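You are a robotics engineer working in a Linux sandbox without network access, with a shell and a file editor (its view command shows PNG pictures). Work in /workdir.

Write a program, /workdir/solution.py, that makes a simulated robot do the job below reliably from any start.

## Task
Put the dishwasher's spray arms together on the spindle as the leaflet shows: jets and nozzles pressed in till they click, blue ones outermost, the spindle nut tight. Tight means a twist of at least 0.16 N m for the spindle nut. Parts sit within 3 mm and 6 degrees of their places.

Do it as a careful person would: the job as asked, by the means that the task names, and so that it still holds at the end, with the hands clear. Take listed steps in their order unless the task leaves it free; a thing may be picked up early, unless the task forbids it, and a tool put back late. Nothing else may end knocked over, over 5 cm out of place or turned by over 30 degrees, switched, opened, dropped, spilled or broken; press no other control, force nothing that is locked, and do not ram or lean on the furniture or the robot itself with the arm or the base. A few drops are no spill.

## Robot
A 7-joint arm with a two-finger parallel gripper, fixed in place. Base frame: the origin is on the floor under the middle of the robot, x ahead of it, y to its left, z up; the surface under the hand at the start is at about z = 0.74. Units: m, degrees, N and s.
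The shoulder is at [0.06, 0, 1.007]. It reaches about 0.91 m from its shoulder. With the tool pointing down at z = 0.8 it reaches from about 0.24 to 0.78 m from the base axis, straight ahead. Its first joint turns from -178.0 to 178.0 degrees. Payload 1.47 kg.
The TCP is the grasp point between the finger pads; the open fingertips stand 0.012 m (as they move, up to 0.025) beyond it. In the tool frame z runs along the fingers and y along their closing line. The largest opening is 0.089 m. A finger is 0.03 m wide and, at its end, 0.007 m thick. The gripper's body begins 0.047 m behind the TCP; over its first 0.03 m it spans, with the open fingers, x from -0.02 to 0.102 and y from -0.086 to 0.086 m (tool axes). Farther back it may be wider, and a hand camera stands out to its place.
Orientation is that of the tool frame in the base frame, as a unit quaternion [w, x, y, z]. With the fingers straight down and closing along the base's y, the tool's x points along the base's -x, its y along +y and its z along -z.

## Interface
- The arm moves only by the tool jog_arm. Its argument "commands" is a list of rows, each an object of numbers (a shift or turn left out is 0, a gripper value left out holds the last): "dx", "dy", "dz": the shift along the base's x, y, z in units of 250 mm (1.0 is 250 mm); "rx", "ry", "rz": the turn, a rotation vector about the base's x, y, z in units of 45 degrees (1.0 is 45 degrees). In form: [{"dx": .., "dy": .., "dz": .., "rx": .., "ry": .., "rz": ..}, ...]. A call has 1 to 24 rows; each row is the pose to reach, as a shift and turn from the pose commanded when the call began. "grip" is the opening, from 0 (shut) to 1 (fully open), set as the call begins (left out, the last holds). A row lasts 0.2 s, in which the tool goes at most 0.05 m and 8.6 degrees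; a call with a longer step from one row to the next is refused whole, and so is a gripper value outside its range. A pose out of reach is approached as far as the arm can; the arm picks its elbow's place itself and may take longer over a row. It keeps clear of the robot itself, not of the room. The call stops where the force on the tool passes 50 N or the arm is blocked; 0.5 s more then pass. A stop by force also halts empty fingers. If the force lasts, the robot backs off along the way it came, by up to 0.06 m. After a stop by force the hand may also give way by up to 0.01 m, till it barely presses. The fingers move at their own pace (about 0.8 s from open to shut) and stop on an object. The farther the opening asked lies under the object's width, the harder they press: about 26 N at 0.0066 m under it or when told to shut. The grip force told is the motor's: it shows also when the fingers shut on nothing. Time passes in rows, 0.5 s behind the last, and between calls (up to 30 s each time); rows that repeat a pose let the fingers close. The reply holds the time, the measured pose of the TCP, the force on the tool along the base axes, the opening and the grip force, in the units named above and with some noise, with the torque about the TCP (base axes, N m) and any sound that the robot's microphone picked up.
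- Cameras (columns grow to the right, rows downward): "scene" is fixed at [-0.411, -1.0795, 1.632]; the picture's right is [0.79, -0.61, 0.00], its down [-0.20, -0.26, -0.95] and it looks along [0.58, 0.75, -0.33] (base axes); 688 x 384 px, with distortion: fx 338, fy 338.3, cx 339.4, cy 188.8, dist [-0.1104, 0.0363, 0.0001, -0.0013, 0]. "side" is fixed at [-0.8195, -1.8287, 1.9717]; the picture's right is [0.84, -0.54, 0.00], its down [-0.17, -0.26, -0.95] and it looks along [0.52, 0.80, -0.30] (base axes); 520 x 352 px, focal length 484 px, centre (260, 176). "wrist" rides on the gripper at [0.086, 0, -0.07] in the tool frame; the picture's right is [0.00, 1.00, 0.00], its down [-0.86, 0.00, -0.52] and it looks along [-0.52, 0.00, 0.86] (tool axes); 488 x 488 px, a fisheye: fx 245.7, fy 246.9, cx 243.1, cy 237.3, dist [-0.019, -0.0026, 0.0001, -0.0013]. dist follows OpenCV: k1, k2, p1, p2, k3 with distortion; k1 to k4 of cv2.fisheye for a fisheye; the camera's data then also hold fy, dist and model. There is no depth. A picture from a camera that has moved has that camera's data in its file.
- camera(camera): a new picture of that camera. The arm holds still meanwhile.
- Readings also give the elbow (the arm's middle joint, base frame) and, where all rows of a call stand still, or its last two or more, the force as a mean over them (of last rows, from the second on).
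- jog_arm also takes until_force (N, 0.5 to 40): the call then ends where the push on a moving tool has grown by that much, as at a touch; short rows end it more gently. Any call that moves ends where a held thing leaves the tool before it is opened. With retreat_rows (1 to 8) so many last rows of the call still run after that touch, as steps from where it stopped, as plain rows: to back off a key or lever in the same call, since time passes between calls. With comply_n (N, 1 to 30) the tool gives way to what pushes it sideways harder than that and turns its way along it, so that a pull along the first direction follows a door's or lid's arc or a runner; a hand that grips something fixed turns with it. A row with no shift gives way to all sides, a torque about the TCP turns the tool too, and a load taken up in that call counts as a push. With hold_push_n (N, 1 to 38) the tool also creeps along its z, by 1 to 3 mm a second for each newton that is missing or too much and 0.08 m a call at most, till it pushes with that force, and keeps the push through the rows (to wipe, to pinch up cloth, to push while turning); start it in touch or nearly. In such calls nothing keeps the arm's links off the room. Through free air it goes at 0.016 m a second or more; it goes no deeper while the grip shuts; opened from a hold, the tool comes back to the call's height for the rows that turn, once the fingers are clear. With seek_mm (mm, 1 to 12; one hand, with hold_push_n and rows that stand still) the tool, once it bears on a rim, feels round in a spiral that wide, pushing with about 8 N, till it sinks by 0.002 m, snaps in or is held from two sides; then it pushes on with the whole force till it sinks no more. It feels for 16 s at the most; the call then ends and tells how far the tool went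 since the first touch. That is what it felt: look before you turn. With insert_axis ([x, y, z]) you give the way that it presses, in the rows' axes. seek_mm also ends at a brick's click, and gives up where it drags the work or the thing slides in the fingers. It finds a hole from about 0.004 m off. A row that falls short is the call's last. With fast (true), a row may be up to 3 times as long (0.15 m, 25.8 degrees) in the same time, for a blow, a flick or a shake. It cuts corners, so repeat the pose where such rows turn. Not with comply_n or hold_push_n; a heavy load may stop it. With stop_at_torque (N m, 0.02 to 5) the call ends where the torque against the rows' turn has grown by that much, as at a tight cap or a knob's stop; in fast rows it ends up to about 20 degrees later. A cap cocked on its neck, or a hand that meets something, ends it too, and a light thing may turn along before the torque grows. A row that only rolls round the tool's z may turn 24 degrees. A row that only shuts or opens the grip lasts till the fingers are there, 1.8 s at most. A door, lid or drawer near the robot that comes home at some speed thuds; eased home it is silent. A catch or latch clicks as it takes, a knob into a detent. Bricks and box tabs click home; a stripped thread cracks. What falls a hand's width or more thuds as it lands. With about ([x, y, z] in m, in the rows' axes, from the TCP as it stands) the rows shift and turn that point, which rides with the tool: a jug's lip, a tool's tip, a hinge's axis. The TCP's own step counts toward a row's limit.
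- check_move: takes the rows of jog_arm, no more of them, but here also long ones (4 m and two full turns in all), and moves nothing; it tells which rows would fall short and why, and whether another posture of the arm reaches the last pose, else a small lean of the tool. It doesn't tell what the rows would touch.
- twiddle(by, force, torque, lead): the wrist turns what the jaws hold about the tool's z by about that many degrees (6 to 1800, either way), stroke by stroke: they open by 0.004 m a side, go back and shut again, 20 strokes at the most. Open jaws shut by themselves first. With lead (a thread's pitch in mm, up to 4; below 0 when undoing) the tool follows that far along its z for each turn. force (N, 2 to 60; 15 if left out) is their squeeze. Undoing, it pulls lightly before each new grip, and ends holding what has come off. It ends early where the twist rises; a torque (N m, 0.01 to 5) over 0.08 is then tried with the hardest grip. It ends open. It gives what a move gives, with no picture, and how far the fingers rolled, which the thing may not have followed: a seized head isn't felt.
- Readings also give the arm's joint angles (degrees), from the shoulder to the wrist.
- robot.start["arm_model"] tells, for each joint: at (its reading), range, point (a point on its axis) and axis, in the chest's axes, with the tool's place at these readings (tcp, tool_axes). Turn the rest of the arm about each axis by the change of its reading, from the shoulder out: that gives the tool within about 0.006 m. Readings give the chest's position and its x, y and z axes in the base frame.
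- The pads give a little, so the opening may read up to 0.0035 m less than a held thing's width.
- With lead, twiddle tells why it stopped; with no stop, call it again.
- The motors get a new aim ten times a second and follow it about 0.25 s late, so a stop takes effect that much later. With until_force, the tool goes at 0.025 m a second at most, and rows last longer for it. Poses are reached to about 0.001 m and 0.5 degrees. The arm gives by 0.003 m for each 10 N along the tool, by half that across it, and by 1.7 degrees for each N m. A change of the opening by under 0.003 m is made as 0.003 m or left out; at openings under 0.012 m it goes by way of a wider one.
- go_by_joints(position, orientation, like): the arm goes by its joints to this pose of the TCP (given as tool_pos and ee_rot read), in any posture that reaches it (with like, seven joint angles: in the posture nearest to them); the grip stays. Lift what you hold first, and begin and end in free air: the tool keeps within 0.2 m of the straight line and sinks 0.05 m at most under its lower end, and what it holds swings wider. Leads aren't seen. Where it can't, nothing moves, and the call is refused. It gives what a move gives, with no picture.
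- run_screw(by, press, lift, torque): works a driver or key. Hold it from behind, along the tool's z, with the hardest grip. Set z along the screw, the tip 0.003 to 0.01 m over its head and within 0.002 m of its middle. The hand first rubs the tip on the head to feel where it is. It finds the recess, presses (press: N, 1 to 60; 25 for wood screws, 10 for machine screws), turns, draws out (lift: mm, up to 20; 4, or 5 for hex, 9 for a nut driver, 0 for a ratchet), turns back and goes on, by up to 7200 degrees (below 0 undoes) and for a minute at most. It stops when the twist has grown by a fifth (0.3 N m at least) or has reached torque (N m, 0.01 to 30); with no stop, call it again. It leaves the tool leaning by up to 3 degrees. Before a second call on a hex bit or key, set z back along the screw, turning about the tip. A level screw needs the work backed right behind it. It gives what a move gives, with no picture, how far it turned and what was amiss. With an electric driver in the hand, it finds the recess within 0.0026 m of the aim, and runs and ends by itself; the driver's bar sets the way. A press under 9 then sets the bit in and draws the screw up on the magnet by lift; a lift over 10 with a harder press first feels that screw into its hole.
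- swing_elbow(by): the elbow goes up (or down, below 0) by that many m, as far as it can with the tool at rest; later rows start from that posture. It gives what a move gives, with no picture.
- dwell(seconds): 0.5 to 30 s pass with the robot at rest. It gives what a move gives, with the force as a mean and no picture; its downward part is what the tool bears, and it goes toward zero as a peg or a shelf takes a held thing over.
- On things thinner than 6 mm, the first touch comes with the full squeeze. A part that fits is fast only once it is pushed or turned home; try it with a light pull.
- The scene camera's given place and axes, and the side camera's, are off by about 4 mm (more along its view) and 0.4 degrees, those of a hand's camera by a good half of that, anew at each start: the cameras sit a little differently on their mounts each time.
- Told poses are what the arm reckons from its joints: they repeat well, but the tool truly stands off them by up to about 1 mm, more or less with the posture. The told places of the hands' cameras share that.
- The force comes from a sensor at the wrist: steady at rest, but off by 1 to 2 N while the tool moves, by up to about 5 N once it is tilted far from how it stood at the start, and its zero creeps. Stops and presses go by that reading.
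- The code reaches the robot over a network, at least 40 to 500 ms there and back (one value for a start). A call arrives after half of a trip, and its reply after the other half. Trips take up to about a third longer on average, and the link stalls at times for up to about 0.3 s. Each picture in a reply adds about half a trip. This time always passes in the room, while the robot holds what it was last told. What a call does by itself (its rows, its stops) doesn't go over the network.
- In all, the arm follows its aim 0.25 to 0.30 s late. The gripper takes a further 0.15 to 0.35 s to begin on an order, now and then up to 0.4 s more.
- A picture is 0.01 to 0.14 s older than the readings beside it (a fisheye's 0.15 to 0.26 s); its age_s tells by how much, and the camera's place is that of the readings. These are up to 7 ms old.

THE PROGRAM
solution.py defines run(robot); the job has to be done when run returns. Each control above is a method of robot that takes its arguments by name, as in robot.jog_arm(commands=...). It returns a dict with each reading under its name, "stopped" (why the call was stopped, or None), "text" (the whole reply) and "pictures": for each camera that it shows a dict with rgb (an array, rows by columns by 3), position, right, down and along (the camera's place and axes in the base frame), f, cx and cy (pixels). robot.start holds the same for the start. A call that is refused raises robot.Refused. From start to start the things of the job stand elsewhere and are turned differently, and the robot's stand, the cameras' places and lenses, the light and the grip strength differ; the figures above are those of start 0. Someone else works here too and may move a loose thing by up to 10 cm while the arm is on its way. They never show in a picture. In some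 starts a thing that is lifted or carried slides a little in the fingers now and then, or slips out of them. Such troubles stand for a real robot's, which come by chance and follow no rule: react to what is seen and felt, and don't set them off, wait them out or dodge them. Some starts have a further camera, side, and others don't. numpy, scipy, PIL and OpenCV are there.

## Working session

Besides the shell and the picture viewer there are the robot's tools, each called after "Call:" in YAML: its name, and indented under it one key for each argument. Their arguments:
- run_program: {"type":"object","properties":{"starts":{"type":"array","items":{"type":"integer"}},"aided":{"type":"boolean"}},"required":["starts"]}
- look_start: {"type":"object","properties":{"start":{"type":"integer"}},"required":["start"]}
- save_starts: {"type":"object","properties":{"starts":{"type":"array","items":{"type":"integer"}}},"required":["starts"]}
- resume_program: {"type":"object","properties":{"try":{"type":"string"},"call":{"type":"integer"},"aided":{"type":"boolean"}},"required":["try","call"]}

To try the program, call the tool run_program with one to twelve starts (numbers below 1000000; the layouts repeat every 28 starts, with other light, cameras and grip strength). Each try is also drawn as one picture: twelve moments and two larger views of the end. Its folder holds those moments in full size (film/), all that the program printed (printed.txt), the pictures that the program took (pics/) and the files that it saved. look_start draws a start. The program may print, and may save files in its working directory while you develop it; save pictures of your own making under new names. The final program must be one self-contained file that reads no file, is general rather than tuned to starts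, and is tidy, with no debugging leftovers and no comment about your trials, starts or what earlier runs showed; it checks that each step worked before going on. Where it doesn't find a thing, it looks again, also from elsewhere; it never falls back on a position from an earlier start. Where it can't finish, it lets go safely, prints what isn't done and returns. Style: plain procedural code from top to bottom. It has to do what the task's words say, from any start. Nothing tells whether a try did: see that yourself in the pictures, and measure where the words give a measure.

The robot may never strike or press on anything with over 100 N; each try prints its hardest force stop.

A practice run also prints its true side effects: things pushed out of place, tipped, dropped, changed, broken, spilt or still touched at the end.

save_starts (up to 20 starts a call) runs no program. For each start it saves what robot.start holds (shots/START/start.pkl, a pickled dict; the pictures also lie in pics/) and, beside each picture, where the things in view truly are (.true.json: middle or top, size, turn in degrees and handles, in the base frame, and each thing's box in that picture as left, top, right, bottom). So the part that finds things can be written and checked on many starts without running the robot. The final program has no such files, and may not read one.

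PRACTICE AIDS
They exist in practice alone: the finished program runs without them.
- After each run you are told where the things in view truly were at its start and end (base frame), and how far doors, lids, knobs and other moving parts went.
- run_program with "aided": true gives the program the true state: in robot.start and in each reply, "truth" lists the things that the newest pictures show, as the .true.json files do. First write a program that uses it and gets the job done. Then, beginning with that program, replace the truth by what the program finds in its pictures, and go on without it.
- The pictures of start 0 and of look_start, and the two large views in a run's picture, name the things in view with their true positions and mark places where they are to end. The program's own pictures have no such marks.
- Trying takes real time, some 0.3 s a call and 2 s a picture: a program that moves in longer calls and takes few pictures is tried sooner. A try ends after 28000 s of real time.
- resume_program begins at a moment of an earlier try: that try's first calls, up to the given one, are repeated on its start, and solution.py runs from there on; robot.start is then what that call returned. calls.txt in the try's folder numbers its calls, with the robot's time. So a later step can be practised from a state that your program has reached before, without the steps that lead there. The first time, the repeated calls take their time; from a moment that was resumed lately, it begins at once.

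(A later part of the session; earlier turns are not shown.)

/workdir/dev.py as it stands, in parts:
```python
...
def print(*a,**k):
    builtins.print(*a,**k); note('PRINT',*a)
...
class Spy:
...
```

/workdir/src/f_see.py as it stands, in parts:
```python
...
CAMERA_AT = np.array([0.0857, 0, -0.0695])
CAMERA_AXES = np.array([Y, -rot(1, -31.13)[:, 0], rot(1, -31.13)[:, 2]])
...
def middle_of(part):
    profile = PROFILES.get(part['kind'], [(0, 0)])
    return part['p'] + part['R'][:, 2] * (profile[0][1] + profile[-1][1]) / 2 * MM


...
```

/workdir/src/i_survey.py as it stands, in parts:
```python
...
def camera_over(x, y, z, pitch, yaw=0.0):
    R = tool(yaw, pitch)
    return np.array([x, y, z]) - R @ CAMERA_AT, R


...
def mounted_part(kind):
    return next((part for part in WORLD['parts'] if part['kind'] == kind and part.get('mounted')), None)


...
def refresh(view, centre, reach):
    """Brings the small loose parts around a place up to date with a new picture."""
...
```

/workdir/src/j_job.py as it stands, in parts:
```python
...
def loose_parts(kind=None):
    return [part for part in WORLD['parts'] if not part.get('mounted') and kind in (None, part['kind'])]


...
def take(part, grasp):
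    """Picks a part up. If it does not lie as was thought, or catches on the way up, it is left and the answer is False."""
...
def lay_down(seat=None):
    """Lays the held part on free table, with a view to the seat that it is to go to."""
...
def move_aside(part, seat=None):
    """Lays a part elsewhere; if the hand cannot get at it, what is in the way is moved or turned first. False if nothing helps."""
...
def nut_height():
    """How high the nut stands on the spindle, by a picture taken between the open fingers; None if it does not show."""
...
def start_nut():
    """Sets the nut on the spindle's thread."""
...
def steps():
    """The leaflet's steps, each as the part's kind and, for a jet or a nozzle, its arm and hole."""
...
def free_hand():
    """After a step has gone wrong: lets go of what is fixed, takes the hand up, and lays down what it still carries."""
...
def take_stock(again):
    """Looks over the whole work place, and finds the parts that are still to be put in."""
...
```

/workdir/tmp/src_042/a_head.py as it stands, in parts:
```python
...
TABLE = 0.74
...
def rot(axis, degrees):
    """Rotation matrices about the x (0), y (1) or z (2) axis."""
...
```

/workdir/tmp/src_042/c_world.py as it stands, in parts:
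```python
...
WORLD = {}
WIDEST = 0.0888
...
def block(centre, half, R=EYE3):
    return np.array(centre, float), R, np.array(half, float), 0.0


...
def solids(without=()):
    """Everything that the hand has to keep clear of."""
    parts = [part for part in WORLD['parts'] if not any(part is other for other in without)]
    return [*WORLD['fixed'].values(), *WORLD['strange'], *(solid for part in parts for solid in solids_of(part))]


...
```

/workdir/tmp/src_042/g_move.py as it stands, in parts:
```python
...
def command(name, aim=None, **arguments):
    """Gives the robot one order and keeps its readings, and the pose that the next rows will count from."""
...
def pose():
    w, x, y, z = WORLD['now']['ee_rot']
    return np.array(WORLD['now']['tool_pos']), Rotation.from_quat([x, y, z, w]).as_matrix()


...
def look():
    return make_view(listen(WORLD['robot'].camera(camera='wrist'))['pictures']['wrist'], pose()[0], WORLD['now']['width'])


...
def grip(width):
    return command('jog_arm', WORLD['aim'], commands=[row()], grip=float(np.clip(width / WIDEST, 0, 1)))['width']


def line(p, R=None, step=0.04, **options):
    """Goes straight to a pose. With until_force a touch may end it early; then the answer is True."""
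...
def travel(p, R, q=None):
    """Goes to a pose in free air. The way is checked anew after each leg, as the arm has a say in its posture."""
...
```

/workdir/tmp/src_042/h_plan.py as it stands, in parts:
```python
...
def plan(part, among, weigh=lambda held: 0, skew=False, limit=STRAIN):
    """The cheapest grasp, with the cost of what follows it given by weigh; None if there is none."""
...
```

```bash
cd /workdir; cat dev.py build.py; cat src/g_move.py; sed -n 1,204p src/i_survey.py
```

```text
import pickle, builtins, time
np.set_printoptions(precision=2,suppress=True,linewidth=200)
_log=open('log.txt','w'); _n=[0,0]
def note(*a):
    _log.write('    '+' '.join('%.2f'%x if isinstance(x,float) else str(x) for x in a)+'\n'); _log.flush()
def print(*a,**k):
    builtins.print(*a,**k); note('PRINT',*a)
_STD=('time_s','tool_pos','ee_rot','wrist_f','moment','width','grip_f','joint','elbow','chest','stopped','mean force')
_NAMES={'ring':'bearing ring','spacer':'spacer sleeve','nut':'spindle nut','grey jet':'grey wash jet','blue jet':'blue drive jet','nozzle':'brass rinse nozzle','wide arm':'wide wash arm','narrow arm':'narrow rinse arm'}
class Spy:
    def __init__(s,robot): s.r=robot; s.Refused=robot.Refused; s.start=robot.start; s.truth=robot.start.get('truth',[])
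    def __getattr__(s,name):
        def f(**kw):
            import sys
            fr=sys._getframe(1); who=[]; aim=fr.f_locals.get('aim')
            while fr and len(who)<3:
                if fr.f_code.co_name not in('command','<listcomp>','do_step'): who.append(fr.f_code.co_name)
                fr=fr.f_back
            try: r=getattr(s.r,name)(**kw)
            except s.Refused as e: note('REFUSED',name,e,kw.get('like'),joints()); raise
            _n[0]+=1
            if name=='camera':
                s.truth=r.get('truth',[]); W={k:v for k,v in WORLD.items() if k!='robot'}
                pickle.dump(dict(r,pose=WORLD['now'],world=W),open(f'p{_n[0]}.pkl','wb')); _log.write(f'{_n[0]} PIC {"<".join(who)} cpu {time.process_time():.0f}\n')
            else:
                extra=[l[:400] for l in r['text'].split('\n') if l and not l.startswith(_STD)]
                opt={k:v for k,v in kw.items() if k not in('commands','position','orientation','like','grip')}
                err='' if aim is None else np.round((r['tool_pos']-aim[0])/MM,1)
                _log.write(f"{_n[0]} {r['time_s']:.0f}s {'<'.join(who)} {opt or ''} {np.round(np.array(r['tool_pos'])/MM,1)} e{err} F{r['wrist_force']} w{r['width']*1e3:.1f} {(r['stopped'] or '').replace('the force on the tool changed by as much as was asked','touch')[:200]} {extra or ''}"+(f" q{np.round(r['joint angles'])}" if name=='go_by_joints' else '')+'\n')
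            _log.flush(); return r
        return f
def show(*names):
    for t in WORLD['robot'].truth:
        if any(n in t['name'] for n in names) and t['centre'][2]>0.77 and 'leaf' not in t['name']: note('T',t['name'],t['centre'],t['yaw'],t['tilt'],t['foot_top_z'])
def check_held():
    h=WORLD['held']; p,R=held_pose(); c=middle_of(dict(h,p=p,R=R))+(R[:,2]*ARMS[h['kind']]['top']/2*MM if h['kind'] in ARMS else 0)
    T=[t for t in WORLD['robot'].truth if t['name']==_NAMES[h['kind']]]
    if not T: return 'no truth'
    t=min(T,key=lambda t:norm(c-t['centre'])); return f"true-est (tool) {np.round((t['centre']-c)@pose()[1]/MM,1)} tilt true {t['tilt']} est {angle_between(R[:,2],Z):.1f}"
def overview():
    return '\n    '.join(f"{p['kind']} {np.round((middle_of(p)-WORLD['spindle'])/MM)} Rz {p['R'][2,2]:.2f} m {p.get('merit',0):.2f}" for p in loose_parts())
_run=run
def run(robot):
    import os
    note('cwd',os.getcwd()); _run(Spy(robot))
def resume(robot,run,n):
    WORLD.update(pickle.load(open(f'/workdir/runs/{run}/p{n}.pkl','rb'))['world']); WORLD.update(robot=Spy(robot),now=robot.start); WORLD['aim']=pose()
import glob,sys,re
src=''.join(open(f).read() for f in sorted(glob.glob('/workdir/src/[a-z]_*.py'))).rstrip()+'\n'
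if __name__=='__main__':
    if len(sys.argv)==1: src=re.sub(r'^ +(note|show)\(.*\n','',src,flags=re.M)
    open('/workdir/solution.py','w').write(src+''.join('\n'+open(f).read() for f in sys.argv[1:]))
# ---------------------------------------------------------------- moving

def listen(reply):
    """Notes the click of a jet or a nozzle going home, and the pop of one coming out again."""
    heard = ' '.join(text for text in reply.get('text', '').split('\n') if text.startswith('heard'))
    WORLD['clicked'] = (WORLD['clicked'] or 'snap' in heard) and 'pop' not in heard
    return reply


def command(name, aim=None, **arguments):
    """Gives the robot one order and keeps its readings, and the pose that the next rows will count from."""
    robot = WORLD['robot']
    try:
        WORLD['now'] = reply = listen(getattr(robot, name)(**arguments))
    except robot.Refused as refusal:
        raise Refusal(f'the robot refused {name}: {refusal}') from None
    WORLD['aim'] = aim if aim and not reply['stopped'] else pose()
    return reply


def pose():
    w, x, y, z = WORLD['now']['ee_rot']
    return np.array(WORLD['now']['tool_pos']), Rotation.from_quat([x, y, z, w]).as_matrix()


def joints():
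    return np.array(WORLD['now']['joint angles'])


def look():
    return make_view(listen(WORLD['robot'].camera(camera='wrist'))['pictures']['wrist'], pose()[0], WORLD['now']['width'])


def row(shift=np.zeros(3), turn=np.zeros(3)):
    return dict(zip(('dx', 'dy', 'dz', 'rx', 'ry', 'rz'), map(float, np.r_[shift / 0.25, turn / 45])))


def grip(width):
    return command('jog_arm', WORLD['aim'], commands=[row()], grip=float(np.clip(width / WIDEST, 0, 1)))['width']


def line(p, R=None, step=0.04, **options):
    """Goes straight to a pose. With until_force a touch may end it early; then the answer is True."""
    R, corrected = WORLD['aim'][1] if R is None else R, False
    while True:
        start, facing = WORLD['aim']
        shift, turn = p - start, turn_of(R @ facing.T)
        needed = int(max(1, np.ceil(norm(shift) / step), np.ceil(norm(turn) / 8)))
        count = min(needed, 23)
        rows = [row(shift * i / needed, turn * i / needed) for i in [*range(1, count + 1), count]]
        aim = start + shift * count / needed, turned(turn * count / needed) @ facing
        stopped = command('jog_arm', aim, commands=rows, **options)['stopped']
        if stopped and 'until_force' in options and 'force' in stopped:
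            return True
        error = norm(pose()[0] - aim[0])
        if stopped:
            raise Trouble(stopped)
        if error > (0.005 if corrected else 0.015) + 0.0015 * options.get('until_force', 0):
            WORLD['aim'] = pose()
            raise Refusal('the arm fell short of its aim')
        if error > 0.0018 and not corrected and not options:
            WORLD['aim'], corrected = pose(), True
        elif count == needed:
            return False


def bear_down(rows, push, **options):
    """Runs rows while the tool pushes down with this much more than the wrist reads in free air."""
    return command('jog_arm', commands=rows, hold_push_n=float(np.clip(push + WORLD['unloaded'][2], 1, 38)), insert_axis=[0, 0, -1], **options)


def slide(by, push):
    """Shifts the tool sideways while it bears down, till it is there, sinks or is held back.

    Friction makes it lag, so it is led on by what it has really gone.
    """
    start, lead = pose()[0], WORLD['aim'][0] - pose()[0]
    for _ in range(5):
        rest, drag = (start + by - pose()[0]) * [1, 1, 0], (WORLD['unloaded'] - WORLD['now']['wrist_force']) @ unit(by)
        if norm(rest) < 0.5 * MM or pose()[0][2] < start[2] - 0.003 or drag > 3.2:
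            break
        rest = unit(rest) * min(norm(rest), 0.003)
        count, lead = int(norm(rest) / 0.0007) + 1, lead + rest
        if bear_down([row(rest * min(i / count, 1)) for i in range(1, count + 3)], push)['stopped']:
            return
    command('jog_arm', commands=[row((pose()[0] - start - lead) * [1, 1, 0])] * 2)


def seek(push, width):
    """Bears down and feels round in a spiral till the held part sinks."""
    bear_down([row()] * 2, push, seek_mm=width)


def by_joints(q):
    """Turns all joints evenly toward a posture, for as long as the tool stays near a straight line; True once it is there.

    A short way that the robot will not go by its joints is gone in a straight line.
    """
    for share in (1, 0.5, 0.25, 0.1):
        leg = joints() + share * (q - joints())
        path, (p, R, _) = forward(np.linspace(joints(), leg, 21))[0], forward(leg)
        bow = norm(path - np.linspace(path[0], p, 21)).max()
        if bow < 0.12 and path[:, 2].min() > min(path[0, 2], p[2]) - 0.03:
            x, y, z, w = map(float, Rotation.from_matrix(R).as_quat())
            try:
                stopped = command('go_by_joints', (p, R), position=p.tolist(), orientation=[w, x, y, z], like=leg.tolist())['stopped']
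            except Refusal:
                if bow > 0.01 or norm(leg - joints()) > 45:
                    continue
                stopped = line(p, R)
            if stopped or norm(pose()[0] - p) > 0.01:
                raise Trouble(stopped or 'the arm fell short of its aim')
            return share == 1
    line(p, R)
    return False


def high_postures(a, b):
    """Postures scattered about the way between two others that hold the hand high and in front of the robot."""
    chance = np.random.default_rng(0)
    q = np.clip(a + chance.random((400, 1)) * (b - a) + chance.normal(0, 30, (400, 7)), LOWEST + 15, HIGHEST - 15)
    p, _, links = forward(q)
    return q[(p[:, 2] > 1.0) & (p[:, 0] > 0.3) & (links[:, -1, 0] > SHOULDER[0])][:60]


def route(p, R, q, may_rise):
    """A way from here to a posture that keeps the arm, the hand and its load clear of everything, rising as far as it takes.

    Returns the place to rise to in a straight line, if any, and the postures to pass by the joints.
    """
    among, (start, turn), held, now = solids(), pose(), WORLD['held'], joints()
    hand = hand_balls(WORLD['now']['width'])
    balls = np.vstack([hand, part_balls(held)]) if held else hand

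    def way_out(at, facing, near, height):
        if height < at[2] + 0.003:
            return near
        for inward in (0, 0.4, 1, 2):
            end = at + (height - at[2]) * (Z - inward * unit(at * [1, 1, 0]))
            posture = best_posture(end, facing, among, near, 1 / 10)[0]
            gaps = hand_gap(np.linspace(at, end, 15), facing, hand, among)
            if posture is not None and norm(posture - near) < 75 and posture[3] > min(near[3], 40) and gaps.min() > min(gaps[0], 0.004) - MM:
                return posture
        return None

    def sweep_gap(a, b):
        path = np.linspace(a, b, int(np.abs(b - a).max() / 2) + 3)
        return min(hand_gap(*forward(path)[:2], balls, among).min(), arm_gap(path, among).min())

    heights = (0, 0.86, 0.9, 0.94, 1.0, 1.06)
    outs, ins = [way_out(start, turn, now, z * may_rise) for z in heights], [way_out(p, R, q, z) for z in heights]
    middle, tucked = (np.array([heading(start + p), lean, 0, 105 - lean, 0, 70, (now[6] + q[6]) / 2]) for lean in (15, -15))
    ends = sorted({(id(a), id(b)): (i + j, a, b) for i, a in enumerate(outs) for j, b in enumerate(ins)
                   if a is not None and b is not None}.values(), key=lambda end: end[0])
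    ways = [(margin, [first, *via, last]) for margin, via in ((0.028, []), (0.028, [middle]), (0.028, [tucked]), (0.015, []), (0.015, [tucked]))
            for _, first, last in ends]
    ways += [(0.015, [first, via, ends[-1][2]]) for via in high_postures(now, tucked) for first in (now, ends[-1][1])]
    for margin, stops in ways:
        if all(sweep_gap(a, b) > margin for a, b in zip(stops, stops[1:])):
            return None if stops[0] is now else forward(stops[0])[0], stops[1:]
    gaps = hand_gap(start + np.linspace(0, 0.04, 5)[:, None] * Z, turn, hand, among)
    if may_rise and start[2] < heights[-2] and gaps.min() > min(gaps[0] - MM, 0):
        return start + 0.04 * Z, []
    raise Trouble('there is no clear way')


def travel(p, R, q=None):
    """Goes to a pose in free air. The way is checked anew after each leg, as the arm has a say in its posture."""
    q = best_posture(p, R, solids(), joints())[0] if q is None else q
    if q is None:
        raise Trouble('a pose is out of reach')
    may_rise = True
    for _ in range(14):
        rise, stops = route(p, R, q, may_rise)
        if rise is not None:
            try:
                line(rise)
            except Refusal:
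                may_rise = False
        elif by_joints(stops[0]) and len(stops) == 1:
            if stops[0] is not q:
                line(p, R)
            return
    raise Trouble('the arm does not get there')


# ---------------------------------------------------------------- looking around

def camera_over(x, y, z, pitch, yaw=0.0):
    R = tool(yaw, pitch)
    return np.array([x, y, z]) - R @ CAMERA_AT, R


def close_views(views, p, most=4):
    ranked = sorted(views, key=lambda view: -worth(view, p))
    return ranked[:1] + [view for view in ranked[1:most] if worth(view, p) > 0.1]


def locate(kind, views, low, high, yaws, avoid, model=None):
    """Finds a big thing by its outline and measures it."""
    score, p, R = search(kind, views, low, high, yaws, avoid)
    note('locate', kind, score)
    if score < 0.45:
        raise Trouble(f'the {model or kind} is not to be seen')
    freedoms = shifts(3 * MM, X, Y) + shifts(0.3 * MM, Z) + turns(2, Z) * (len(yaws) > 1)
    p, R, _ = fit(model or kind, p, R, close_views(views, p), freedoms)
    return dict(kind=model or kind, p=p, R=R)


def map_fixtures(views):
    fixed = WORLD['fixed']
    rack = locate('rack', views, (0.45, -0.4), (0.85, 0.6), range(-8, 9, 2), ())
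    fixed['rack'] = block(rack['p'] + 0.008 * Z, (0.125, 0.045, 0.008), rack['R'])
    spindle = locate('foot', views, (0.45, rack['p'][1] - 0.5), (0.85, rack['p'][1]), [0], [fixed['rack']], 'spindle')
    fixed.update({f'spindle {i}': solid for i, solid in enumerate(solids_of(spindle))})
    WORLD['spindle'] = p = np.r_[spindle['p'][:2], TABLE]
    WORLD['area'] = np.array([0.26, p[1] - 0.53]), np.array([1.0, p[1] + 0.53])


def map_arms(views, kinds):
    for kind in kinds:
        avoid = [solid for name, solid in WORLD['fixed'].items() if name != 'table']
        avoid += [solid for part in WORLD['parts'] if part['kind'] in ARMS for solid in solids_of(part)]
        WORLD['parts'].append(locate(kind, views, *WORLD['area'], np.arange(0, 180, 1.5), avoid))


def strange_things(views, side):
    """Blocks around whatever stands where the next work place begins; the longer a thing, the higher it is taken to be."""
    middle = WORLD['spindle'] + [-0.05, side * 0.53, 0]
    grid = level_grid(middle - [0.2, 0.08, 0], middle + [0.2, 0.08, 0], 2 * MM, TABLE + 0.005)
    own = clearance(grid[..., None, :], 0, [solid for part in WORLD['parts'] for solid in solids_of(part)]) < 0.015
    busy = ndimage.uniform_filter(np.abs(edge_field(close_views(views, middle, 2), grid)), 3) * ~own > 0.5
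    labels, count = ndimage.label(ndimage.binary_fill_holes(busy))
    things = []
    for patch in (grid[labels == i + 1, :2] for i in range(count)):
        if len(patch) > 30:
            half = np.maximum(np.ptp(patch, axis=0) / 2 - 0.005, 0.003)
            things.append(block(np.r_[(patch.min(0) + patch.max(0)) / 2, TABLE], np.r_[half, min(1.3 * half.max(), 0.06)]))
    return things


def map_surroundings(views):
    """Enters the leaflet, which leans back behind the spindle, and the work places to either side."""
    x, y, _ = WORLD['spindle']
    avoid = [solid for solid in solids() if solid is not WORLD['fixed']['table']]
    _, p, R = search('leaflet foot', views, (x + 0.1, y - 0.3), (1.0, y + 0.2), range(-10, 11), avoid)
    lean, near = rot(1, 29.5), close_views(views, p + 0.2 * Y, 2) + close_views(views, p - 0.2 * Y, 2)
    p, R, support = fit('leaflet', p + 0.004 * Z, R @ lean, near, shifts(3 * MM, X, Y) + turns(1, Z), (6, 4, 3, 2, 1.5))
    note('leaflet', support, p)
    WORLD['fixed']['leaflet'] = block(p + R @ [0.003, 0, 0.145], (0.008, 0.212, 0.16), R)
    if support < 0.8:
        WORLD['fixed']['leaflet margin'] = block(p + R @ [0.003, 0, 0.145], (0.008, 0.225, 0.16), R)
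    WORLD['fixed']['leaflet stand'] = block(p + R @ [0.05, 0, 0.145], (0.05, 0.195, 0.16), R)
    for side, name in ((1, 'left'), (-1, 'right')):
        WORLD['strange'] += strange_things(views, side)
        WORLD['fixed'][f'things {name}'] = block((x + 0.05, y + side * 0.85, TABLE), (0.22, 0.25, 0.06))
        WORLD['fixed'][f'leaflet {name}'] = block((x + 0.14, y + side * 0.79, TABLE) + lean @ [0.05, 0, 0.15], (0.05, 0.3, 0.16), lean)


def scan(again):
    """Pictures of the whole work place from two rows of places above it; from other places when it is looked at again."""
    x, y, _ = WORLD['spindle']
    rows = (((0.03, 1.03, 15), (-0.17, 1.03, 18)), ((0.08, 1.0, 15), (-0.22, 0.99, 25)))[again % 2]
    asides = ((-0.3, -0.08, 0.14, 0.34), (-0.36, -0.19, 0.03, 0.22, 0.4))[again % 2]
    grip(WIDEST)
    views = []
    for (ahead, z, pitch), order in zip(rows, (1, -1)):
        for aside in asides[::order]:
            across = np.clip(y + aside, -0.42, 0.45)
            p, R = camera_over(min(x + ahead, np.sqrt(0.85 ** 2 - across ** 2)), across, z, pitch)
            (line if views else travel)(p, R)
            views.append(look())
    return views


def first_look():
    """Calibrates the camera from high above the table, and finds the spindle and the rack."""
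    WORLD['fixed']['unseen'] = block((0.75, 0, TABLE), (0.5, 1.5, 0.15))
    grip(WIDEST)
    pictures = []
    for x, y in ((0.6, -0.15), (0.6, 0.2), (0.62, 0.4), (0.68, 0), (0.6, -0.35)):
        (line if pictures else travel)(*camera_over(x, y, 1.12, 15))
        pictures.append((WORLD['robot'].camera(camera='wrist')['pictures']['wrist'], pose()[0], WORLD['now']['width']))
        if len(pictures) > 1:
            try:
                calibrate([make_view(*picture) for picture in pictures], WORLD['now']['width'])
                map_fixtures([make_view(*picture) for picture in pictures])
            except Trouble:
                continue
            del WORLD['fixed']['unseen']
            return
    raise Trouble('the spindle is not to be seen')


def survey(views):
    """Finds all the parts that are not yet in place."""
    WORLD['parts'] = mounted = [part for part in WORLD['parts'] if part.get('mounted')]
    if not mounted:
        map_fixtures(views)
    map_arms(views, [kind for kind in ARMS if not mounted_part(kind)])
    if 'leaflet' not in WORLD['fixed']:
        map_surroundings(views)
    for part in small_parts(views, *WORLD['area']):
        if part['merit'] > 1.0 and len(loose_parts(part['kind'])) < WORLD['todo'].count(part['kind']):
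            WORLD['parts'].append(part)


def arm_pose(arm, views, tilts):
    """Measures how a mounted arm has turned on the spindle, and how it tilts: about as one of the given tilts."""
    seat, facing, seen = seat_on_spindle(arm['kind'])['p'], heading(arm['R'][:, 0]), []
    WIRES['mounted arm'] = arm_edges(arm['kind'], arm['filled'])
    above = [solid for part in stacked_on(arm) for solid in solids_of(part)]
    for view in close_views(views, seat, 2):
        seen.append(dict(view, clear=view['clear'].copy()))
        for solid in above:
            blot(seen[-1]['clear'], view, hull_of(solid, 0.001))
    for turns_tried in (range(-4, 5, 2), range(-90, 90, 2)):
        tries = []
        for turn, tilt in itertools.product(turns_tried, tilts):
            R, lifted = rot(2, facing + turn) @ rot(1, tilt), seat + abs(np.radians(tilt)) * ARMS[arm['kind']]['hub'] * MM * Z
            freedoms = shifts(0.7 * MM, X, Y) + shifts(0.3 * MM, Z) + turns(3, Z) + turns(1, R[:, 1]) + turns(1.5 if tilt else 0.5, R[:, 0])
            tries.append(fit('mounted arm', lifted, R, seen, freedoms, (5, 3, 2, 1.5, 1.5)))
        p, R, support = max(tries, key=lambda t: t[2] - 0.3 * abs(t[1][2, 0]))
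        note('arm', arm['kind'], support, (p - seat) / MM, heading(R[:, 0]), R[2, :2] * 57.3)
        if support > 0.55:
            break
    if support < 0.4:
        raise Trouble(f"the {arm['kind']} is not to be seen on the spindle")
    return p, R


def measure_arm(arm, views):
    """Brings a mounted arm up to date. It lies level, unless what is in its holes weighs one end down."""
    weight = np.sign(round(sum(hole[0] for hole in arm['filled'] + arm['standing']), 3))
    p, R = arm_pose(arm, views, (0, 4 * weight) if weight else (0,))
    arm.update(p=np.r_[p[:2], arm['p'][2]], R=rot(2, heading(R[:, 0])), slope=R[2, 0])


def mounted_arms():
    return [arm for arm in map(mounted_part, ARMS) if arm]


def doubt_arms():
    """Has the hand keep clear of all that the mounted arms may have swept, till they are measured again."""
    if mounted_arms():
        WORLD['fixed']['swept'] = drum(WORLD['spindle'], EYE3, 0.185, 0.03, 0.125)


def look_at_arms():
    """Measures the mounted arms from above."""
    x, y, _ = WORLD['spindle']
    travel(*camera_over(x - 0.03, y, 1.06, 15))
    grip(WIDEST)
    views = [look()]
    for arm in mounted_arms()[::-1]:
        measure_arm(arm, views)
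    WORLD['fixed'].pop('swept', None)
    return views


def mounted_part(kind):
    return next((part for part in WORLD['parts'] if part['kind'] == kind and part.get('mounted')), None)


def stacked_on(arm):
    return [part for part in WORLD['parts'] if part.get('mounted') and STACK[part['kind']] > STACK[arm['kind']]]


def forget(part):
    WORLD['parts'] = [other for other in WORLD['parts'] if other is not part]


def refresh(view, centre, reach):
    """Brings the small loose parts around a place up to date with a new picture."""
    fresh = [part for part in small_parts([view], centre - reach - 0.02, centre + reach + 0.02) if part['merit'] > 1.1]
    for part in list(WORLD['parts']):
        if part['kind'] in ARMS or part.get('mounted'):
            continue
        spot = middle_of(part)
        same = next((new for new in fresh if new['kind'] == part['kind'] and norm(middle_of(new) - spot) < 0.012), None)
        flat, counts = top_view(view, TINT_OF[part['kind']], level_grid(spot - 0.012, spot + 0.012, MM, spot[2]))
        if same:
            fresh = [new for new in fresh if new is not same]
            if same['merit'] > part['merit'] - 0.15 or norm(spot - centre) < 0.012:
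                part.update(same)
        elif norm((spot - centre)[:2]) < reach and counts.mean() > 0.6 and (flat * counts).mean() < 0.15:
            forget(part)
    WORLD['parts'] += [new for new in fresh if new['merit'] > 1.35 and clearance(middle_of(new)[None], 0, solids()) > 0]
```

```bash
cd /workdir; cat > tmp/flip.py <<'E'
def run(robot):
    global way_up
    WORLD.update(robot=Spy(robot), now=robot.start, eye=CAMERA_AT, axes=CAMERA_AXES, parts=[], strange=[], held=None, failed=[], taken=[], clicked=False,
                 failures=0, todo=[step[0] for step in steps()], fixed={'table': block((0.65, 0, TABLE - 0.1), (0.42, 1.5, 0.1))})
    WORLD['aim'] = pose()
    take_stock(0)
    def truth():
        for t in WORLD['robot'].truth:
            if t['name']=='spindle nut': print('  true nut',t['centre'],'tilt',t['tilt'])
    def check():
        nut=loose_parts('nut')[0]; m=middle_of(nut)
        grip(WIDEST); travel(*camera_over(m[0],m[1],0.95,15)); refresh(look(),m,0.08)
        print('nut',[(middle_of(n).round(3),n['R'][:,2].round(2),round(n['merit'],2)) for n in loose_parts('nut')]); truth()
    real=way_up
    way_up=lambda held: real(dict(held,R=held['R']@rot(0,180)))
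    try:
        for k in range(5):
            nut=loose_parts('nut')[0]
            if nut['R'][2,2]<-0.7: break
            g=plan(nut,solids([nut]),lambda held: np.inf if way_up(held) is None else 0)
            if not g:
                way_up,fake=real,way_up; move_aside(nut); way_up=fake; print('moved'); continue
            if take(nut,g): lay_down()
            check()
        way_up=real
        print('--- righting')
        for k in range(3):
            try:
                if k: free_hand(); take_stock(0)
                start_nut(); break
            except Trouble as t: print('trouble',t)
        print('started',bool(mounted_part('nut')))
        command('twiddle', by=360, lead=1.25, torque=0.28)
        print('height',nut_height()); truth()
        line(pose()[0]+0.04*Z); look(); truth()
    except Trouble as t: print('trouble',t)
E
python3 build.py dev.py tmp/flip.py
```

```text
(no output)
```

Call:
run_program:
  starts: [1,2,5]
  aided: true

```text
start 1: the program ran to its end; ended at 266 s after 99 calls; force stops 0; side effects: none; picture: runs/043_start1/film.png
truly, at the start (base frame, m): bearing ring middle [0.615, -0.239, 0.745], turned 102.0 degrees; wide wash arm middle [0.554, -0.107, 0.752], turned -90.0 degrees; spacer sleeve middle [0.451, -0.312, 0.752], turned 120.0 degrees; narrow rinse arm middle [0.744, -0.064, 0.749], turned -91.0 degrees; grey wash jet middle [0.423, -0.158, 0.749], turned 38.0 degrees; grey wash jet middle [0.444, 0.153, 0.749], turned 21.0 degrees; grey wash jet middle [0.719, -0.115, 0.749], turned -14.0 degrees; grey wash jet middle [0.634, -0.027, 0.749], turned -162.0 degrees; blue drive jet middle [0.474, -0.127, 0.749], turned -88.0 degrees; brass rinse nozzle middle [0.7, 0.288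, 0.747], turned 13.0 degrees; brass rinse nozzle middle [0.503, 0.078, 0.747], turned -175.0 degrees; brass rinse nozzle middle [0.632, 0.032, 0.747], turned 59.0 degrees; brass rinse nozzle middle [0.426, 0.074, 0.747], turned -83.0 degrees; spindle nut middle [0.727, -0.35, 0.749], turned 41.0 degrees
truly, at the end (base frame, m): bearing ring middle [0.615, -0.239, 0.745], turned 102.0 degrees; wide wash arm middle [0.554, -0.107, 0.752], turned -90.0 degrees; spacer sleeve middle [0.451, -0.312, 0.752], turned 120.0 degrees; narrow rinse arm middle [0.744, -0.064, 0.749], turned -91.0 degrees; grey wash jet middle [0.423, -0.158, 0.749], turned 38.0 degrees; grey wash jet middle [0.444, 0.153, 0.749], turned 21.0 degrees; grey wash jet middle [0.719, -0.115, 0.749], turned -14.0 degrees; grey wash jet middle [0.634, -0.027, 0.749], turned -162.0 degrees; blue drive jet middle [0.474, -0.127, 0.749], turned -88.0 degrees; brass rinse nozzle middle [0.503, 0.078, 0.747], turned -175.0 degrees; brass rinse nozzle middle [0.632, 0.032, 0.747], turned 59.0 degrees; brass rinse nozzle middle [0.426, 0.074, 0.747], turned -83.0 degrees; spindle nut middle [0.65, -0.105, 0.867], turned 76.0 degrees; spray arm leaflet middle [0.895, -0.146, 0.873], turned -92.0 degrees
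nut [(array([ 0.45, -0.4 ,  0.76]), array([ 1.  , -0.02,  0.  ]), np.float64(1.45))]
  true nut [0.445, -0.401, 0.756] tilt 90
nut [(array([ 0.45, -0.4 ,  0.76]), array([ 1.  , -0.02,  0.03]), np.float64(1.51))]
  true nut [0.445, -0.401, 0.756] tilt 90
nut [(array([ 0.45, -0.4 ,  0.76]), array([ 1.  , -0.01,  0.02]), np.float64(1.46))]
  true nut [0.445, -0.401, 0.756] tilt 90
nut [(array([ 0.45, -0.4 ,  0.76]), array([ 1.  , -0.03,  0.01]), np.float64(1.41))]
  true nut [0.445, -0.401, 0.756] tilt 90
nut [(array([ 0.45, -0.4 ,  0.76]), array([1.  , 0.01, 0.02]), np.float64(1.39))]
  true nut [0.445, -0.401, 0.756] tilt 90
--- righting
started True
height 0.11710177847156233
  true nut [0.65, -0.105, 0.867] tilt 0
  true nut [0.65, -0.105, 0.867] tilt 0

start 2: the program ran to its end; ended at 255 s after 103 calls; force stops 0; side effects: none; picture: runs/043_start2/film.png
truly, at the start (base frame, m): bearing ring middle [0.609, -0.318, 0.745], turned 7.0 degrees; wide wash arm middle [0.525, -0.176, 0.752], turned 93.0 degrees; spacer sleeve middle [0.575, -0.412, 0.752], turned 128.0 degrees; narrow rinse arm middle [0.777, -0.149, 0.749], turned -85.0 degrees; blue drive jet middle [0.33, -0.102, 0.749], turned 102.0 degrees; grey wash jet middle [0.407, -0.008, 0.749], turned 81.0 degrees; grey wash jet middle [0.401, -0.073, 0.749], turned -145.0 degrees; grey wash jet middle [0.463, 0.067, 0.749], turned 47.0 degrees; grey wash jet middle [0.674, 0.188, 0.749], turned -139.0 degrees; blue drive jet middle [0.708, -0.124, 0.749], turned 125.0 degrees; brass rinse nozzle middle [0.615, -0.072, 0.747], turned -145.0 degrees; brass rinse nozzle middle [0.626, -0.123, 0.747], turned -1.0 degrees; brass rinse nozzle middle [0.704, -0.05, 0.747],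 turned -22.0 degrees; brass rinse nozzle middle [0.649, -0.054, 0.747], turned 84.0 degrees; spindle nut middle [0.752, -0.412, 0.749], turned -150.0 degrees
truly, at the end (base frame, m): bearing ring middle [0.609, -0.318, 0.745], turned 7.0 degrees; wide wash arm middle [0.525, -0.176, 0.752], turned 93.0 degrees; spacer sleeve middle [0.575, -0.412, 0.752], turned 128.0 degrees; narrow rinse arm middle [0.777, -0.149, 0.749], turned -85.0 degrees; blue drive jet middle [0.33, -0.102, 0.749], turned 102.0 degrees; grey wash jet middle [0.407, -0.008, 0.749], turned 81.0 degrees; grey wash jet middle [0.401, -0.073, 0.749], turned -145.0 degrees; grey wash jet middle [0.463, 0.067, 0.749], turned 47.0 degrees; grey wash jet middle [0.674, 0.188, 0.749], turned -139.0 degrees; blue drive jet middle [0.708, -0.124, 0.749], turned 125.0 degrees; brass rinse nozzle middle [0.615, -0.072, 0.747], turned -145.0 degrees; brass rinse nozzle middle [0.626, -0.123, 0.747], turned -1.0 degrees; brass rinse nozzle middle [0.704, -0.05, 0.747], turned -22.0 degrees; brass rinse nozzle middle [0.649, -0.054, 0.747], turned 84.0 degrees; spindle nut middle [0.65, -0.205, 0.867], turned -125.0 degrees; spray arm leaflet middle [0.914, -0.205, 0.873], turned -90.0 degrees
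nut [(array([ 0.45, -0.39,  0.76]), array([ 1.  , -0.03,  0.03]), np.float64(1.44))]
  true nut [0.446, -0.385, 0.756] tilt 90
nut [(array([ 0.45, -0.39,  0.76]), array([ 1.  , -0.01,  0.01]), np.float64(1.42))]
  true nut [0.446, -0.385, 0.756] tilt 90
nut [(array([ 0.45, -0.38,  0.76]), array([ 1.  , -0.02,  0.02]), np.float64(1.42))]
  true nut [0.446, -0.385, 0.756] tilt 90
nut [(array([ 0.45, -0.39,  0.76]), array([ 1.  , -0.  ,  0.02]), np.float64(1.39))]
  true nut [0.446, -0.385, 0.756] tilt 90
nut [(array([ 0.45, -0.38,  0.76]), array([ 1.  , -0.01,  0.02]), np.float64(1.49))]
  true nut [0.446, -0.385, 0.756] tilt 90
--- righting
started True
height 0.11685429218133525
  true nut [0.65, -0.205, 0.867] tilt 0
  true nut [0.65, -0.205, 0.867] tilt 0

start 5: the program ran to its end; ended at 239 s after 97 calls; force stops 0; side effects: none; picture: runs/043_start5/film.png
truly, at the start (base frame, m): bearing ring middle [0.551, -0.264, 0.745], turned -126.0 degrees; wide wash arm middle [0.487, -0.146, 0.752], turned -14.0 degrees; spacer sleeve middle [0.4, -0.255, 0.752], turned -4.0 degrees; narrow rinse arm middle [0.749, -0.173, 0.749], turned 82.0 degrees; blue drive jet middle [0.717, 0.054, 0.749], turned 123.0 degrees; grey wash jet middle [0.549, -0.014, 0.749], turned 168.0 degrees; grey wash jet middle [0.576, 0.036, 0.749], turned -2.0 degrees; grey wash jet middle [0.794, 0.258, 0.749], turned 3.0 degrees; grey wash jet middle [0.632, -0.01, 0.749], turned 56.0 degrees; blue drive jet middle [0.874, 0.175, 0.749], turned 46.0 degrees; brass rinse nozzle middle [0.464, 0.169, 0.747], turned 154.0 degrees; brass rinse nozzle middle [0.599, 0.097, 0.747], turned 37.0 degrees; brass rinse nozzle middle [0.677, -0.037, 0.747], turned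 47.0 degrees; brass rinse nozzle middle [0.647, 0.219, 0.747], turned -162.0 degrees; spindle nut middle [0.662, -0.296, 0.749], turned 178.0 degrees
truly, at the end (base frame, m): bearing ring middle [0.551, -0.264, 0.745], turned -126.0 degrees; wide wash arm middle [0.487, -0.146, 0.752], turned -14.0 degrees; spacer sleeve middle [0.4, -0.255, 0.752], turned -4.0 degrees; narrow rinse arm middle [0.749, -0.173, 0.749], turned 82.0 degrees; grey wash jet middle [0.549, -0.014, 0.749], turned 168.0 degrees; grey wash jet middle [0.576, 0.036, 0.749], turned -2.0 degrees; grey wash jet middle [0.632, -0.01, 0.749], turned 56.0 degrees; blue drive jet middle [0.874, 0.175, 0.749], turned 46.0 degrees; brass rinse nozzle middle [0.464, 0.169, 0.747], turned 154.0 degrees; brass rinse nozzle middle [0.599, 0.097, 0.747], turned 37.0 degrees; brass rinse nozzle middle [0.677, -0.037, 0.747], turned 47.0 degrees; brass rinse nozzle middle [0.647, 0.219, 0.747], turned -162.0 degrees; spindle nut middle [0.65, -0.105, 0.867], turned -160.0 degrees; spray arm leaflet middle [0.917, -0.098, 0.873], turned -90.0 degrees
nut [(array([ 0.48, -0.32,  0.76]), array([1.  , 0.03, 0.  ]), np.float64(1.38))]
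  true nut [0.486, -0.323, 0.755] tilt 90
nut [(array([ 0.49, -0.32,  0.76]), array([ 1.  , -0.01,  0.04]), np.float64(1.49))]
  true nut [0.486, -0.323, 0.755] tilt 90
nut [(array([ 0.49, -0.32,  0.76]), array([ 1.  , -0.01,  0.03]), np.float64(1.53))]
  true nut [0.486, -0.323, 0.755] tilt 90
nut [(array([ 0.49, -0.32,  0.76]), array([ 1.  , -0.  ,  0.03]), np.float64(1.55))]
  true nut [0.486, -0.323, 0.755] tilt 90
nut [(array([ 0.49, -0.32,  0.76]), array([1.  , 0.  , 0.03]), np.float64(1.34))]
  true nut [0.486, -0.323, 0.755] tilt 90
--- righting
started True
height 0.1188558855533528
  true nut [0.65, -0.105, 0.867] tilt 0
  true nut [0.65, -0.105, 0.867] tilt 0
```

```bash
cd /workdir; ls runs/043_start1 | head -30; grep -v "^    [a-z ]* \[.*Rz" runs/043_start1/log.txt | sed -n 30,200p | cut -c1-200
```

```text
calls.txt
film
film.png
log.txt
p10.pkl
p12.pkl
p14.pkl
p16.pkl
p18.pkl
p20.pkl
p22.pkl
p25.pkl
p28.pkl
p3.pkl
p33.pkl
p39.pkl
p42.pkl
p45.pkl
p48.pkl
p5.pkl
p51.pkl
p54.pkl
p57.pkl
p60.pkl
p63.pkl
p66.pkl
p69.pkl
p74.pkl
p8.pkl
p81.pkl
    boss 1.00 77.91943 76.416016
    boss -1.00 76.322266 76.234375
    TAKE nut [ 727.72 -349.81  748.87] axis [0. 0. 1.] tool [ 0.77  0.   -0.64] total 1.29 False
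23 48s grip<take<run  [ 419.2 -404.7  937.8] e[0.4 0.6 0.4] F[0.2, -0.1, -0.3] w46.4  
24 51s by_joints<travel<take  [ 716.4 -349.2  828.3] e[-0.   0.6 -0.2] F[-0.4, -0.1, -0.7] w46.4   q[  -4.   53.  -39.   87.  106.   42. -102.]
25 PIC look<take<run cpu 17
    boss 1.00 77.34863 77.69922
    boss -1.00 77.23242 77.262695
26 52s line<take<run  [ 715.6 -349.6  803.4] e[-0.2  0.4 -0.1] F[-0.5, 0.2, -0.4] w46.4  
27 55s line<take<run {'until_force': 5} [ 716.2 -349.5  768.8] e[0.4 0.5 0.3] F[-0.4, 0.0, -0.7] w46.4  
28 PIC look<take<run cpu 18
    beside 0.60 [-0.03  0.09  0.89] 0.00
29 57s grip<take<run  [ 716.2 -349.5  768.7] e[0.4 0.5 0.2] F[-0.2, 0.2, -0.3] w31.2  
30 60s line<take<run {'until_force': 15} [ 715.6 -350.   828.5] e[-0.2 -0.   0. ] F[-0.6, 0.1, -0.9] w31.2  
31 93s by_joints<travel<lay_down  [ 456.5 -405.1  860.1] e[ 0.6 -0.   0.1] F[0.3, -0.2, 0.3] w31.2   q[-25.  44. -21.  74.  -4.  84. -42.]
32 95s line<travel<lay_down  [ 456.  -404.4  805.7] e[ 0.1  0.7 -0.5] F[0.0, 0.2, 0.0] w31.2  
33 PIC look<lay_down<run cpu 108
    held nut [0.62 0.62 0.57 0.13 0.09 0.69 0.67 0.43 0.64 0.56 0.36 0.2 ] [-0.04 -0.05 -0.  ] [-0.03 -0.21 -0.04] at [-14.37  -0.05  26.12] [ 76.91  -0.09 -63.92]
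    true-est (tool) [-0.1 -0.3  0. ] tilt true 77 est 77.3
34 98s line<lay_down<run {'until_force': 5} [ 456.3 -405.3  771.1] e[ 0.4 -0.2  1.9] F[-0.1, -0.1, 0.8] w31.2 stopped in row 11: touch; the commanded pose now lies on the row's line, as far along as t
35 100s grip<let_go<lay_down  [ 456.3 -405.3  771. ] e[ 0.   0.  -0.1] F[-0.2, 0.2, 0.4] w43.1  
36 101s line<lay_down<run  [ 456.  -405.1  811.7] e[-0.3  0.2  0.7] F[0.0, 0.1, -0.1] w43.1  
37 102s grip<check<run  [ 456.  -405.   810.7] e[-0.3  0.3 -0.3] F[0.0, 0.0, 0.3] w88.9  
38 104s by_joints<travel<check  [ 375.7 -405.3  860.9] e[ 0.1 -0.1  0.2] F[0.3, -0.5, -0.1] w88.9   q[-38.  12. -18. 124.  26.  39. -75.]
39 PIC look<check<run cpu 108
    PRINT nut [(array([ 0.45, -0.4 ,  0.76]), array([ 1.  , -0.02,  0.  ]), np.float64(1.45))]
    PRINT   true nut [0.445, -0.401, 0.756] tilt 90
    TAKE nut [ 445.19 -401.13  756.06] axis [ 1.   -0.02  0.  ] tool [ 0.17 -0.   -0.98] total 0.16 False
40 108s grip<take<run  [ 375.8 -405.3  860.7] e[ 0.2 -0.1  0. ] F[0.3, -0.5, -0.1] w46.0  
41 113s by_joints<travel<take  [ 443.6 -400.5  827.8] e[0.4 0.6 0.2] F[0.0, 0.0, 0.1] w46.0   q[-31.  23. -18. 114.  23.  39. 116.]
42 PIC look<take<run cpu 110
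    boss 1.00 36.00586 34.930664
    boss -1.00 35.5 36.44873
    changed [ 449.19 -401.24  755.78] [-1.   -0.02 -0.03]
43 115s grip<check<run  [ 443.5 -400.6  827.8] e[0.3 0.5 0.2] F[0.0, -0.1, -0.2] w88.9  
44 120s by_joints<travel<check  [ 384.7 -401.2  861.2] e[0.3 0.  0.5] F[0.0, -0.2, 0.1] w88.9   q[-47.  12.  -8. 124.  22.  38. -71.]
45 PIC look<check<run cpu 110
    boss -1.00 79.350586 86.4834
    PRINT nut [(array([ 0.45, -0.4 ,  0.76]), array([ 1.  , -0.02,  0.03]), np.float64(1.51))]
    PRINT   true nut [0.445, -0.401, 0.756] tilt 90
    TAKE nut [ 445.63 -401.34  756.28] axis [ 1.   -0.02  0.03] tool [ 0.17 -0.   -0.98] total 0.16 False
46 123s grip<take<run  [ 384.7 -401.2  861. ] e[0.3 0.  0.3] F[-0.1, -0.1, -0.1] w46.0  
47 128s by_joints<travel<take  [ 444.3 -400.5  827.6] e[0.7 0.8 0. ] F[0.2, -0.2, 0.2] w46.0   q[-30.  23. -19. 114.  24.  39. 116.]
48 PIC look<take<run cpu 112
    boss 1.00 40.90625 37.956055
    changed [ 448.94 -401.35  755.84] [-1.    0.03 -0.02]
49 130s grip<check<run  [ 444.4 -400.5  827.7] e[0.8 0.8 0.1] F[0.3, -0.4, -0.1] w88.9  
50 135s by_joints<travel<check  [ 384.  -400.9  861. ] e[-0.1  0.5  0.3] F[0.3, -0.2, -0.2] w88.9   q[-49.  12.  -5. 124.  22.  38. -71.]
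51 PIC look<check<run cpu 112
    PRINT nut [(array([ 0.45, -0.4 ,  0.76]), array([ 1.  , -0.01,  0.02]), np.float64(1.46))]
    PRINT   true nut [0.445, -0.401, 0.756] tilt 90
    TAKE nut [ 445.46 -401.26  756.18] axis [ 1.   -0.01  0.02] tool [ 0.17 -0.   -0.98] total 0.15 False
52 138s grip<take<run  [ 383.9 -401.1  861.1] e[-0.2  0.3  0.4] F[0.1, -0.3, -0.1] w45.5  
53 143s by_joints<travel<take  [ 444.  -401.2  827.4] e[ 0.6  0.  -0.2] F[-0.2, -0.4, 0.0] w45.5   q[-32.  23. -17. 114.  22.  39. 116.]
54 PIC look<take<run cpu 114
    boss 1.00 39.216797 37.697266
    boss -1.00 38.140625 38.84375
    changed [ 449.63 -401.75  755.61] [-1.    0.04 -0.04]
55 146s grip<check<run  [ 444.  -401.1  827.6] e[0.6 0.1 0. ] F[-0.4, -0.4, -0.1] w88.4  
56 150s by_joints<travel<check  [ 385.4 -401.3  861.1] e[0.6 0.5 0.4] F[0.4, 0.0, 0.4] w88.4   q[-48.  12.  -7. 124.  23.  38. -72.]
57 PIC look<check<run cpu 115
    PRINT nut [(array([ 0.45, -0.4 ,  0.76]), array([ 1.  , -0.03,  0.01]), np.float64(1.41))]
    PRINT   true nut [0.445, -0.401, 0.756] tilt 90
    TAKE nut [ 445.31 -400.97  756.08] axis [ 1.   -0.03  0.01] tool [ 0.17 -0.   -0.98] total 0.16 False
58 154s grip<take<run  [ 385.4 -401.1  860.9] e[0.6 0.7 0.2] F[0.1, -0.1, 0.0] w46.4  
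59 158s by_joints<travel<take  [ 443.5 -400.   827.4] e[ 0.2  0.9 -0.2] F[0.2, 0.0, -0.5] w46.4   q[-30.  23. -19. 114.  23.  39. 117.]
60 PIC look<take<run cpu 116
    boss 1.00 40.19629 37.603516
    boss -1.00 40.01465 39.48828
    changed [ 449.13 -401.55  755.7 ] [-1.    0.02 -0.03]
61 161s grip<check<run  [ 443.6 -400.   827.7] e[0.3 0.9 0.1] F[0.3, 0.0, -0.3] w88.9  
62 165s by_joints<travel<check  [ 384.6 -401.3  860.8] e[0.3 0.2 0.1] F[0.2, -0.4, -0.1] w88.9   q[-48.  12.  -7. 124.  22.  38. -71.]
63 PIC look<check<run cpu 117
    PRINT nut [(array([ 0.45, -0.4 ,  0.76]), array([1.  , 0.01, 0.02]), np.float64(1.39))]
    PRINT   true nut [0.445, -0.401, 0.756] tilt 90
    PRINT --- righting
    TAKE nut [ 445.37 -401.25  756.22] axis [1.   0.01 0.02] tool [-0.17 -0.   -0.98] total 0.14 False
64 170s grip<take<move_aside  [ 384.6 -401.6  860.7] e[ 0.3 -0.1  0. ] F[0.0, -0.4, 0.1] w45.5  
65 172s by_joints<travel<take  [ 447.3 -400.4  827.8] e[-0.1  0.8  0.2] F[0.0, -0.5, 0.1] w45.5   q[-31.  31. -14.  98.   0.  58. -45.]
66 PIC look<take<move_aside cpu 119
    boss 1.00 20.430176 20.90625
67 174s line<take<move_aside  [ 446.3 -399.9  802.2] e[ 0.2  0.8 -0.4] F[-0.1, -0.3, 0.4] w45.5  
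68 176s line<take<move_aside {'until_force': 5} [ 446.5 -400.1  767.5] e[ 0.4  0.6 -0.1] F[0.1, -0.1, 0.4] w45.5  
69 PIC look<take<move_aside cpu 120
    beside 0.61 [ 0.19 -0.39  0.28] 1.36
70 178s grip<take<move_aside  [ 446.5 -400.1  767.8] e[0.4 0.6 0.2] F[0.2, 0.0, 0.4] w31.7  
71 181s line<take<move_aside {'until_force': 15} [ 446.5 -400.4  828.1] e[0.4 0.3 0.5] F[0.2, -0.4, -0.4] w31.7  
72 187s by_joints<travel<lay_down  [ 390.7 -404.8  900.2] e[0.1 0.3 0.2] F[-0.5, -0.2, -0.6] w31.7   q[ -52.    8.  -13.  130.   80.   49. -126.]
73 189s line<travel<lay_down  [ 390.3 -404.9  802.5] e[-0.3  0.2  0.3] F[-0.5, 0.0, -0.9] w31.7  
74 PIC look<lay_down<move_aside cpu 123
    held nut [0.66 0.67 0.72 0.65 0.51 0.19 0.19 0.19 0.5  0.21 0.23 0.19] [-0.03 -0.01 -0.06] [-0.03  0.05 -0.19] at [-9.01 -0.01 13.21] [ 98.79  -0.34 -15.51]
    true-est (tool) [-0.   0.1  0.4] tilt true 27 est 28.2
75 192s line<lay_down<move_aside {'until_force': 5} [ 391.5 -404.7  767. ] e[0.9 0.4 1.8] F[-1.3, 1.4, 3.1] w31.7  
76 194s grip<let_go<lay_down  [ 391.5 -404.7  767. ] e[0.9 0.4 1.8] F[-0.4, 0.0, -0.7] w43.6  
77 196s line<lay_down<move_aside  [ 391.6 -404.4  807. ] e[0.1 0.3 0. ] F[-0.2, -0.2, -0.6] w43.6  
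    TAKE nut [ 400.87 -404.68  749.  ] axis [0. 0. 1.] tool [ 0.  0. -1.] total 0.16 False
78 200s grip<take<fetch  [ 391.7 -404.4  806.9] e[ 0.2  0.3 -0.1] F[-0.3, -0.4, -0.5] w46.4  
79 201s line<travel<take  [ 391.5 -403.9  860. ] e[-0.2  0.5  0. ] F[-0.8, 0.0, -0.5] w46.4  
80 204s by_joints<travel<take  [ 401.4 -404.6  824.9] e[ 0.5  0.1 -0.4] F[0.1, 0.2, -0.3] w46.4   q[-33.  23. -18. 114.  10.  45. -57.]
81 PIC look<take<fetch cpu 126
    boss 1.00 32.57617 33.128906
    boss -1.00 32.80078 33.404297
    changed [ 390.96 -406.06  749.04] [0. 0. 1.]
    TAKE nut [ 390.96 -406.06  749.04] axis [0. 0. 1.] tool [ 0.  0. -1.] total 0.15 False
82 208s by_joints<travel<take  [ 391.  -405.9  826. ] e[0.  0.2 0.7] F[0.3, -0.5, -0.1] w46.4   q[-33.  22. -19. 115.  10.  45. -58.]
83 PIC look<take<fetch cpu 129
    boss 1.00 29.582031 31.288574
    boss -1.00 29.717773 31.217773
84 210s line<take<fetch  [ 391.  -406.4  800.4] e[ 0.2 -0.1  0.1] F[0.2, -0.1, -0.1] w46.4  
85 212s line<take<fetch {'until_force': 5} [ 390.8 -406.5  765. ] e[-0.  -0.2 -0.3] F[0.3, -0.2, -0.2] w46.4  
86 PIC look<take<fetch cpu 130
    beside 0.48 [-0.25 -0.03 -0.38] 0.00
87 215s grip<take<fetch  [ 390.9 -406.6  765.3] e[ 0.1 -0.3  0. ] F[0.1, -0.3, 0.0] w31.7  
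88 218s line<take<fetch {'until_force': 15} [ 390.6 -405.7  825.2] e[-0.2  0.6 -0.1] F[0.3, 0.1, -0.5] w31.7  
89 220s by_joints<travel<hover  [ 651.8 -103.5  940.8] e[0.5 1.3 0.8] F[-0.1, -0.6, -0.5] w31.7   q[ -5.  27.  -6.  86.   3.  68. -63.]
90 221s line<travel<hover  [ 651.8 -104.5  907.1] e[ 0.5  0.3 -0.6] F[0.3, -0.2, -0.1] w31.7  
91 PIC look<carry<start_nut cpu 130
    held nut [0.64 0.64 0.29 0.24 0.23 0.29 0.23 0.24 0.67 0.24 0.22 0.12] [-0.09 -0.01 -0.04] [-0.01  0.83  0.  ] at [-0.53 -0.01 25.66] [ -1.05  -0.01 -99.99]
    true-est (tool) [-0.3 -0.3 -0.6] tilt true 0 est 0.9
92 222s line<start_nut<run  [ 651.4 -104.   896.1] e[-0.2  0.5  0.4] F[0.2, -0.2, -0.4] w31.7  
93 224s line<lower<start_nut {'until_force': 4} [ 651.4 -104.1  889.1] e[-0.2  0.4  9.9] F[-0.2, 0.0, -0.4] w31.7 stopped in row 7: touch; the commanded pose now lies on the row's line, as far along a
    nut [-0.24  0.39  4.44]
94 242s bear_down<seek<start_nut {'hold_push_n': 4.9, 'insert_axis': [0, 0, -1], 'seek_mm': 3} [ 650.8 -104.4  884.1] e F[12.7, -3.4, 1.6] w31.7  ['the tool went since the first touch: [-0.0002, 0.0, 
95 244s line<lower<start_nut {'until_force': 4} [ 650.8 -104.5  884.1] e[ 0.  -0.1  4.4] F[1.4, -0.1, 0.7] w31.7 stopped in row 3: touch; the commanded pose now lies on the row's line, as far along as
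    nut [-0.75  0.03 -0.56]
    PRINT started True
96 264s run<<module><_run_code {'by': 360, 'lead': 1.25, 'torque': 0.28} [ 650.2 -105.2  883.5] e F[-0.1, -0.1, -0.2] w47.5  ['fingers rolled: 360.0', 'strokes: 3']
97 PIC look<nut_height<run cpu 130
    nut height 0.62 [ -0.26  -0.07 117.1 ]
    PRINT height 0.12
    PRINT   true nut [0.65, -0.105, 0.867] tilt 0
98 265s line<run<<module>  [ 649.7 -105.2  923.2] e[-0.5  0.  -0.3] F[0.0, -0.2, -0.1] w47.5  
99 PIC look<run<<module> cpu 130
    PRINT   true nut [0.65, -0.105, 0.867] tilt 0
```

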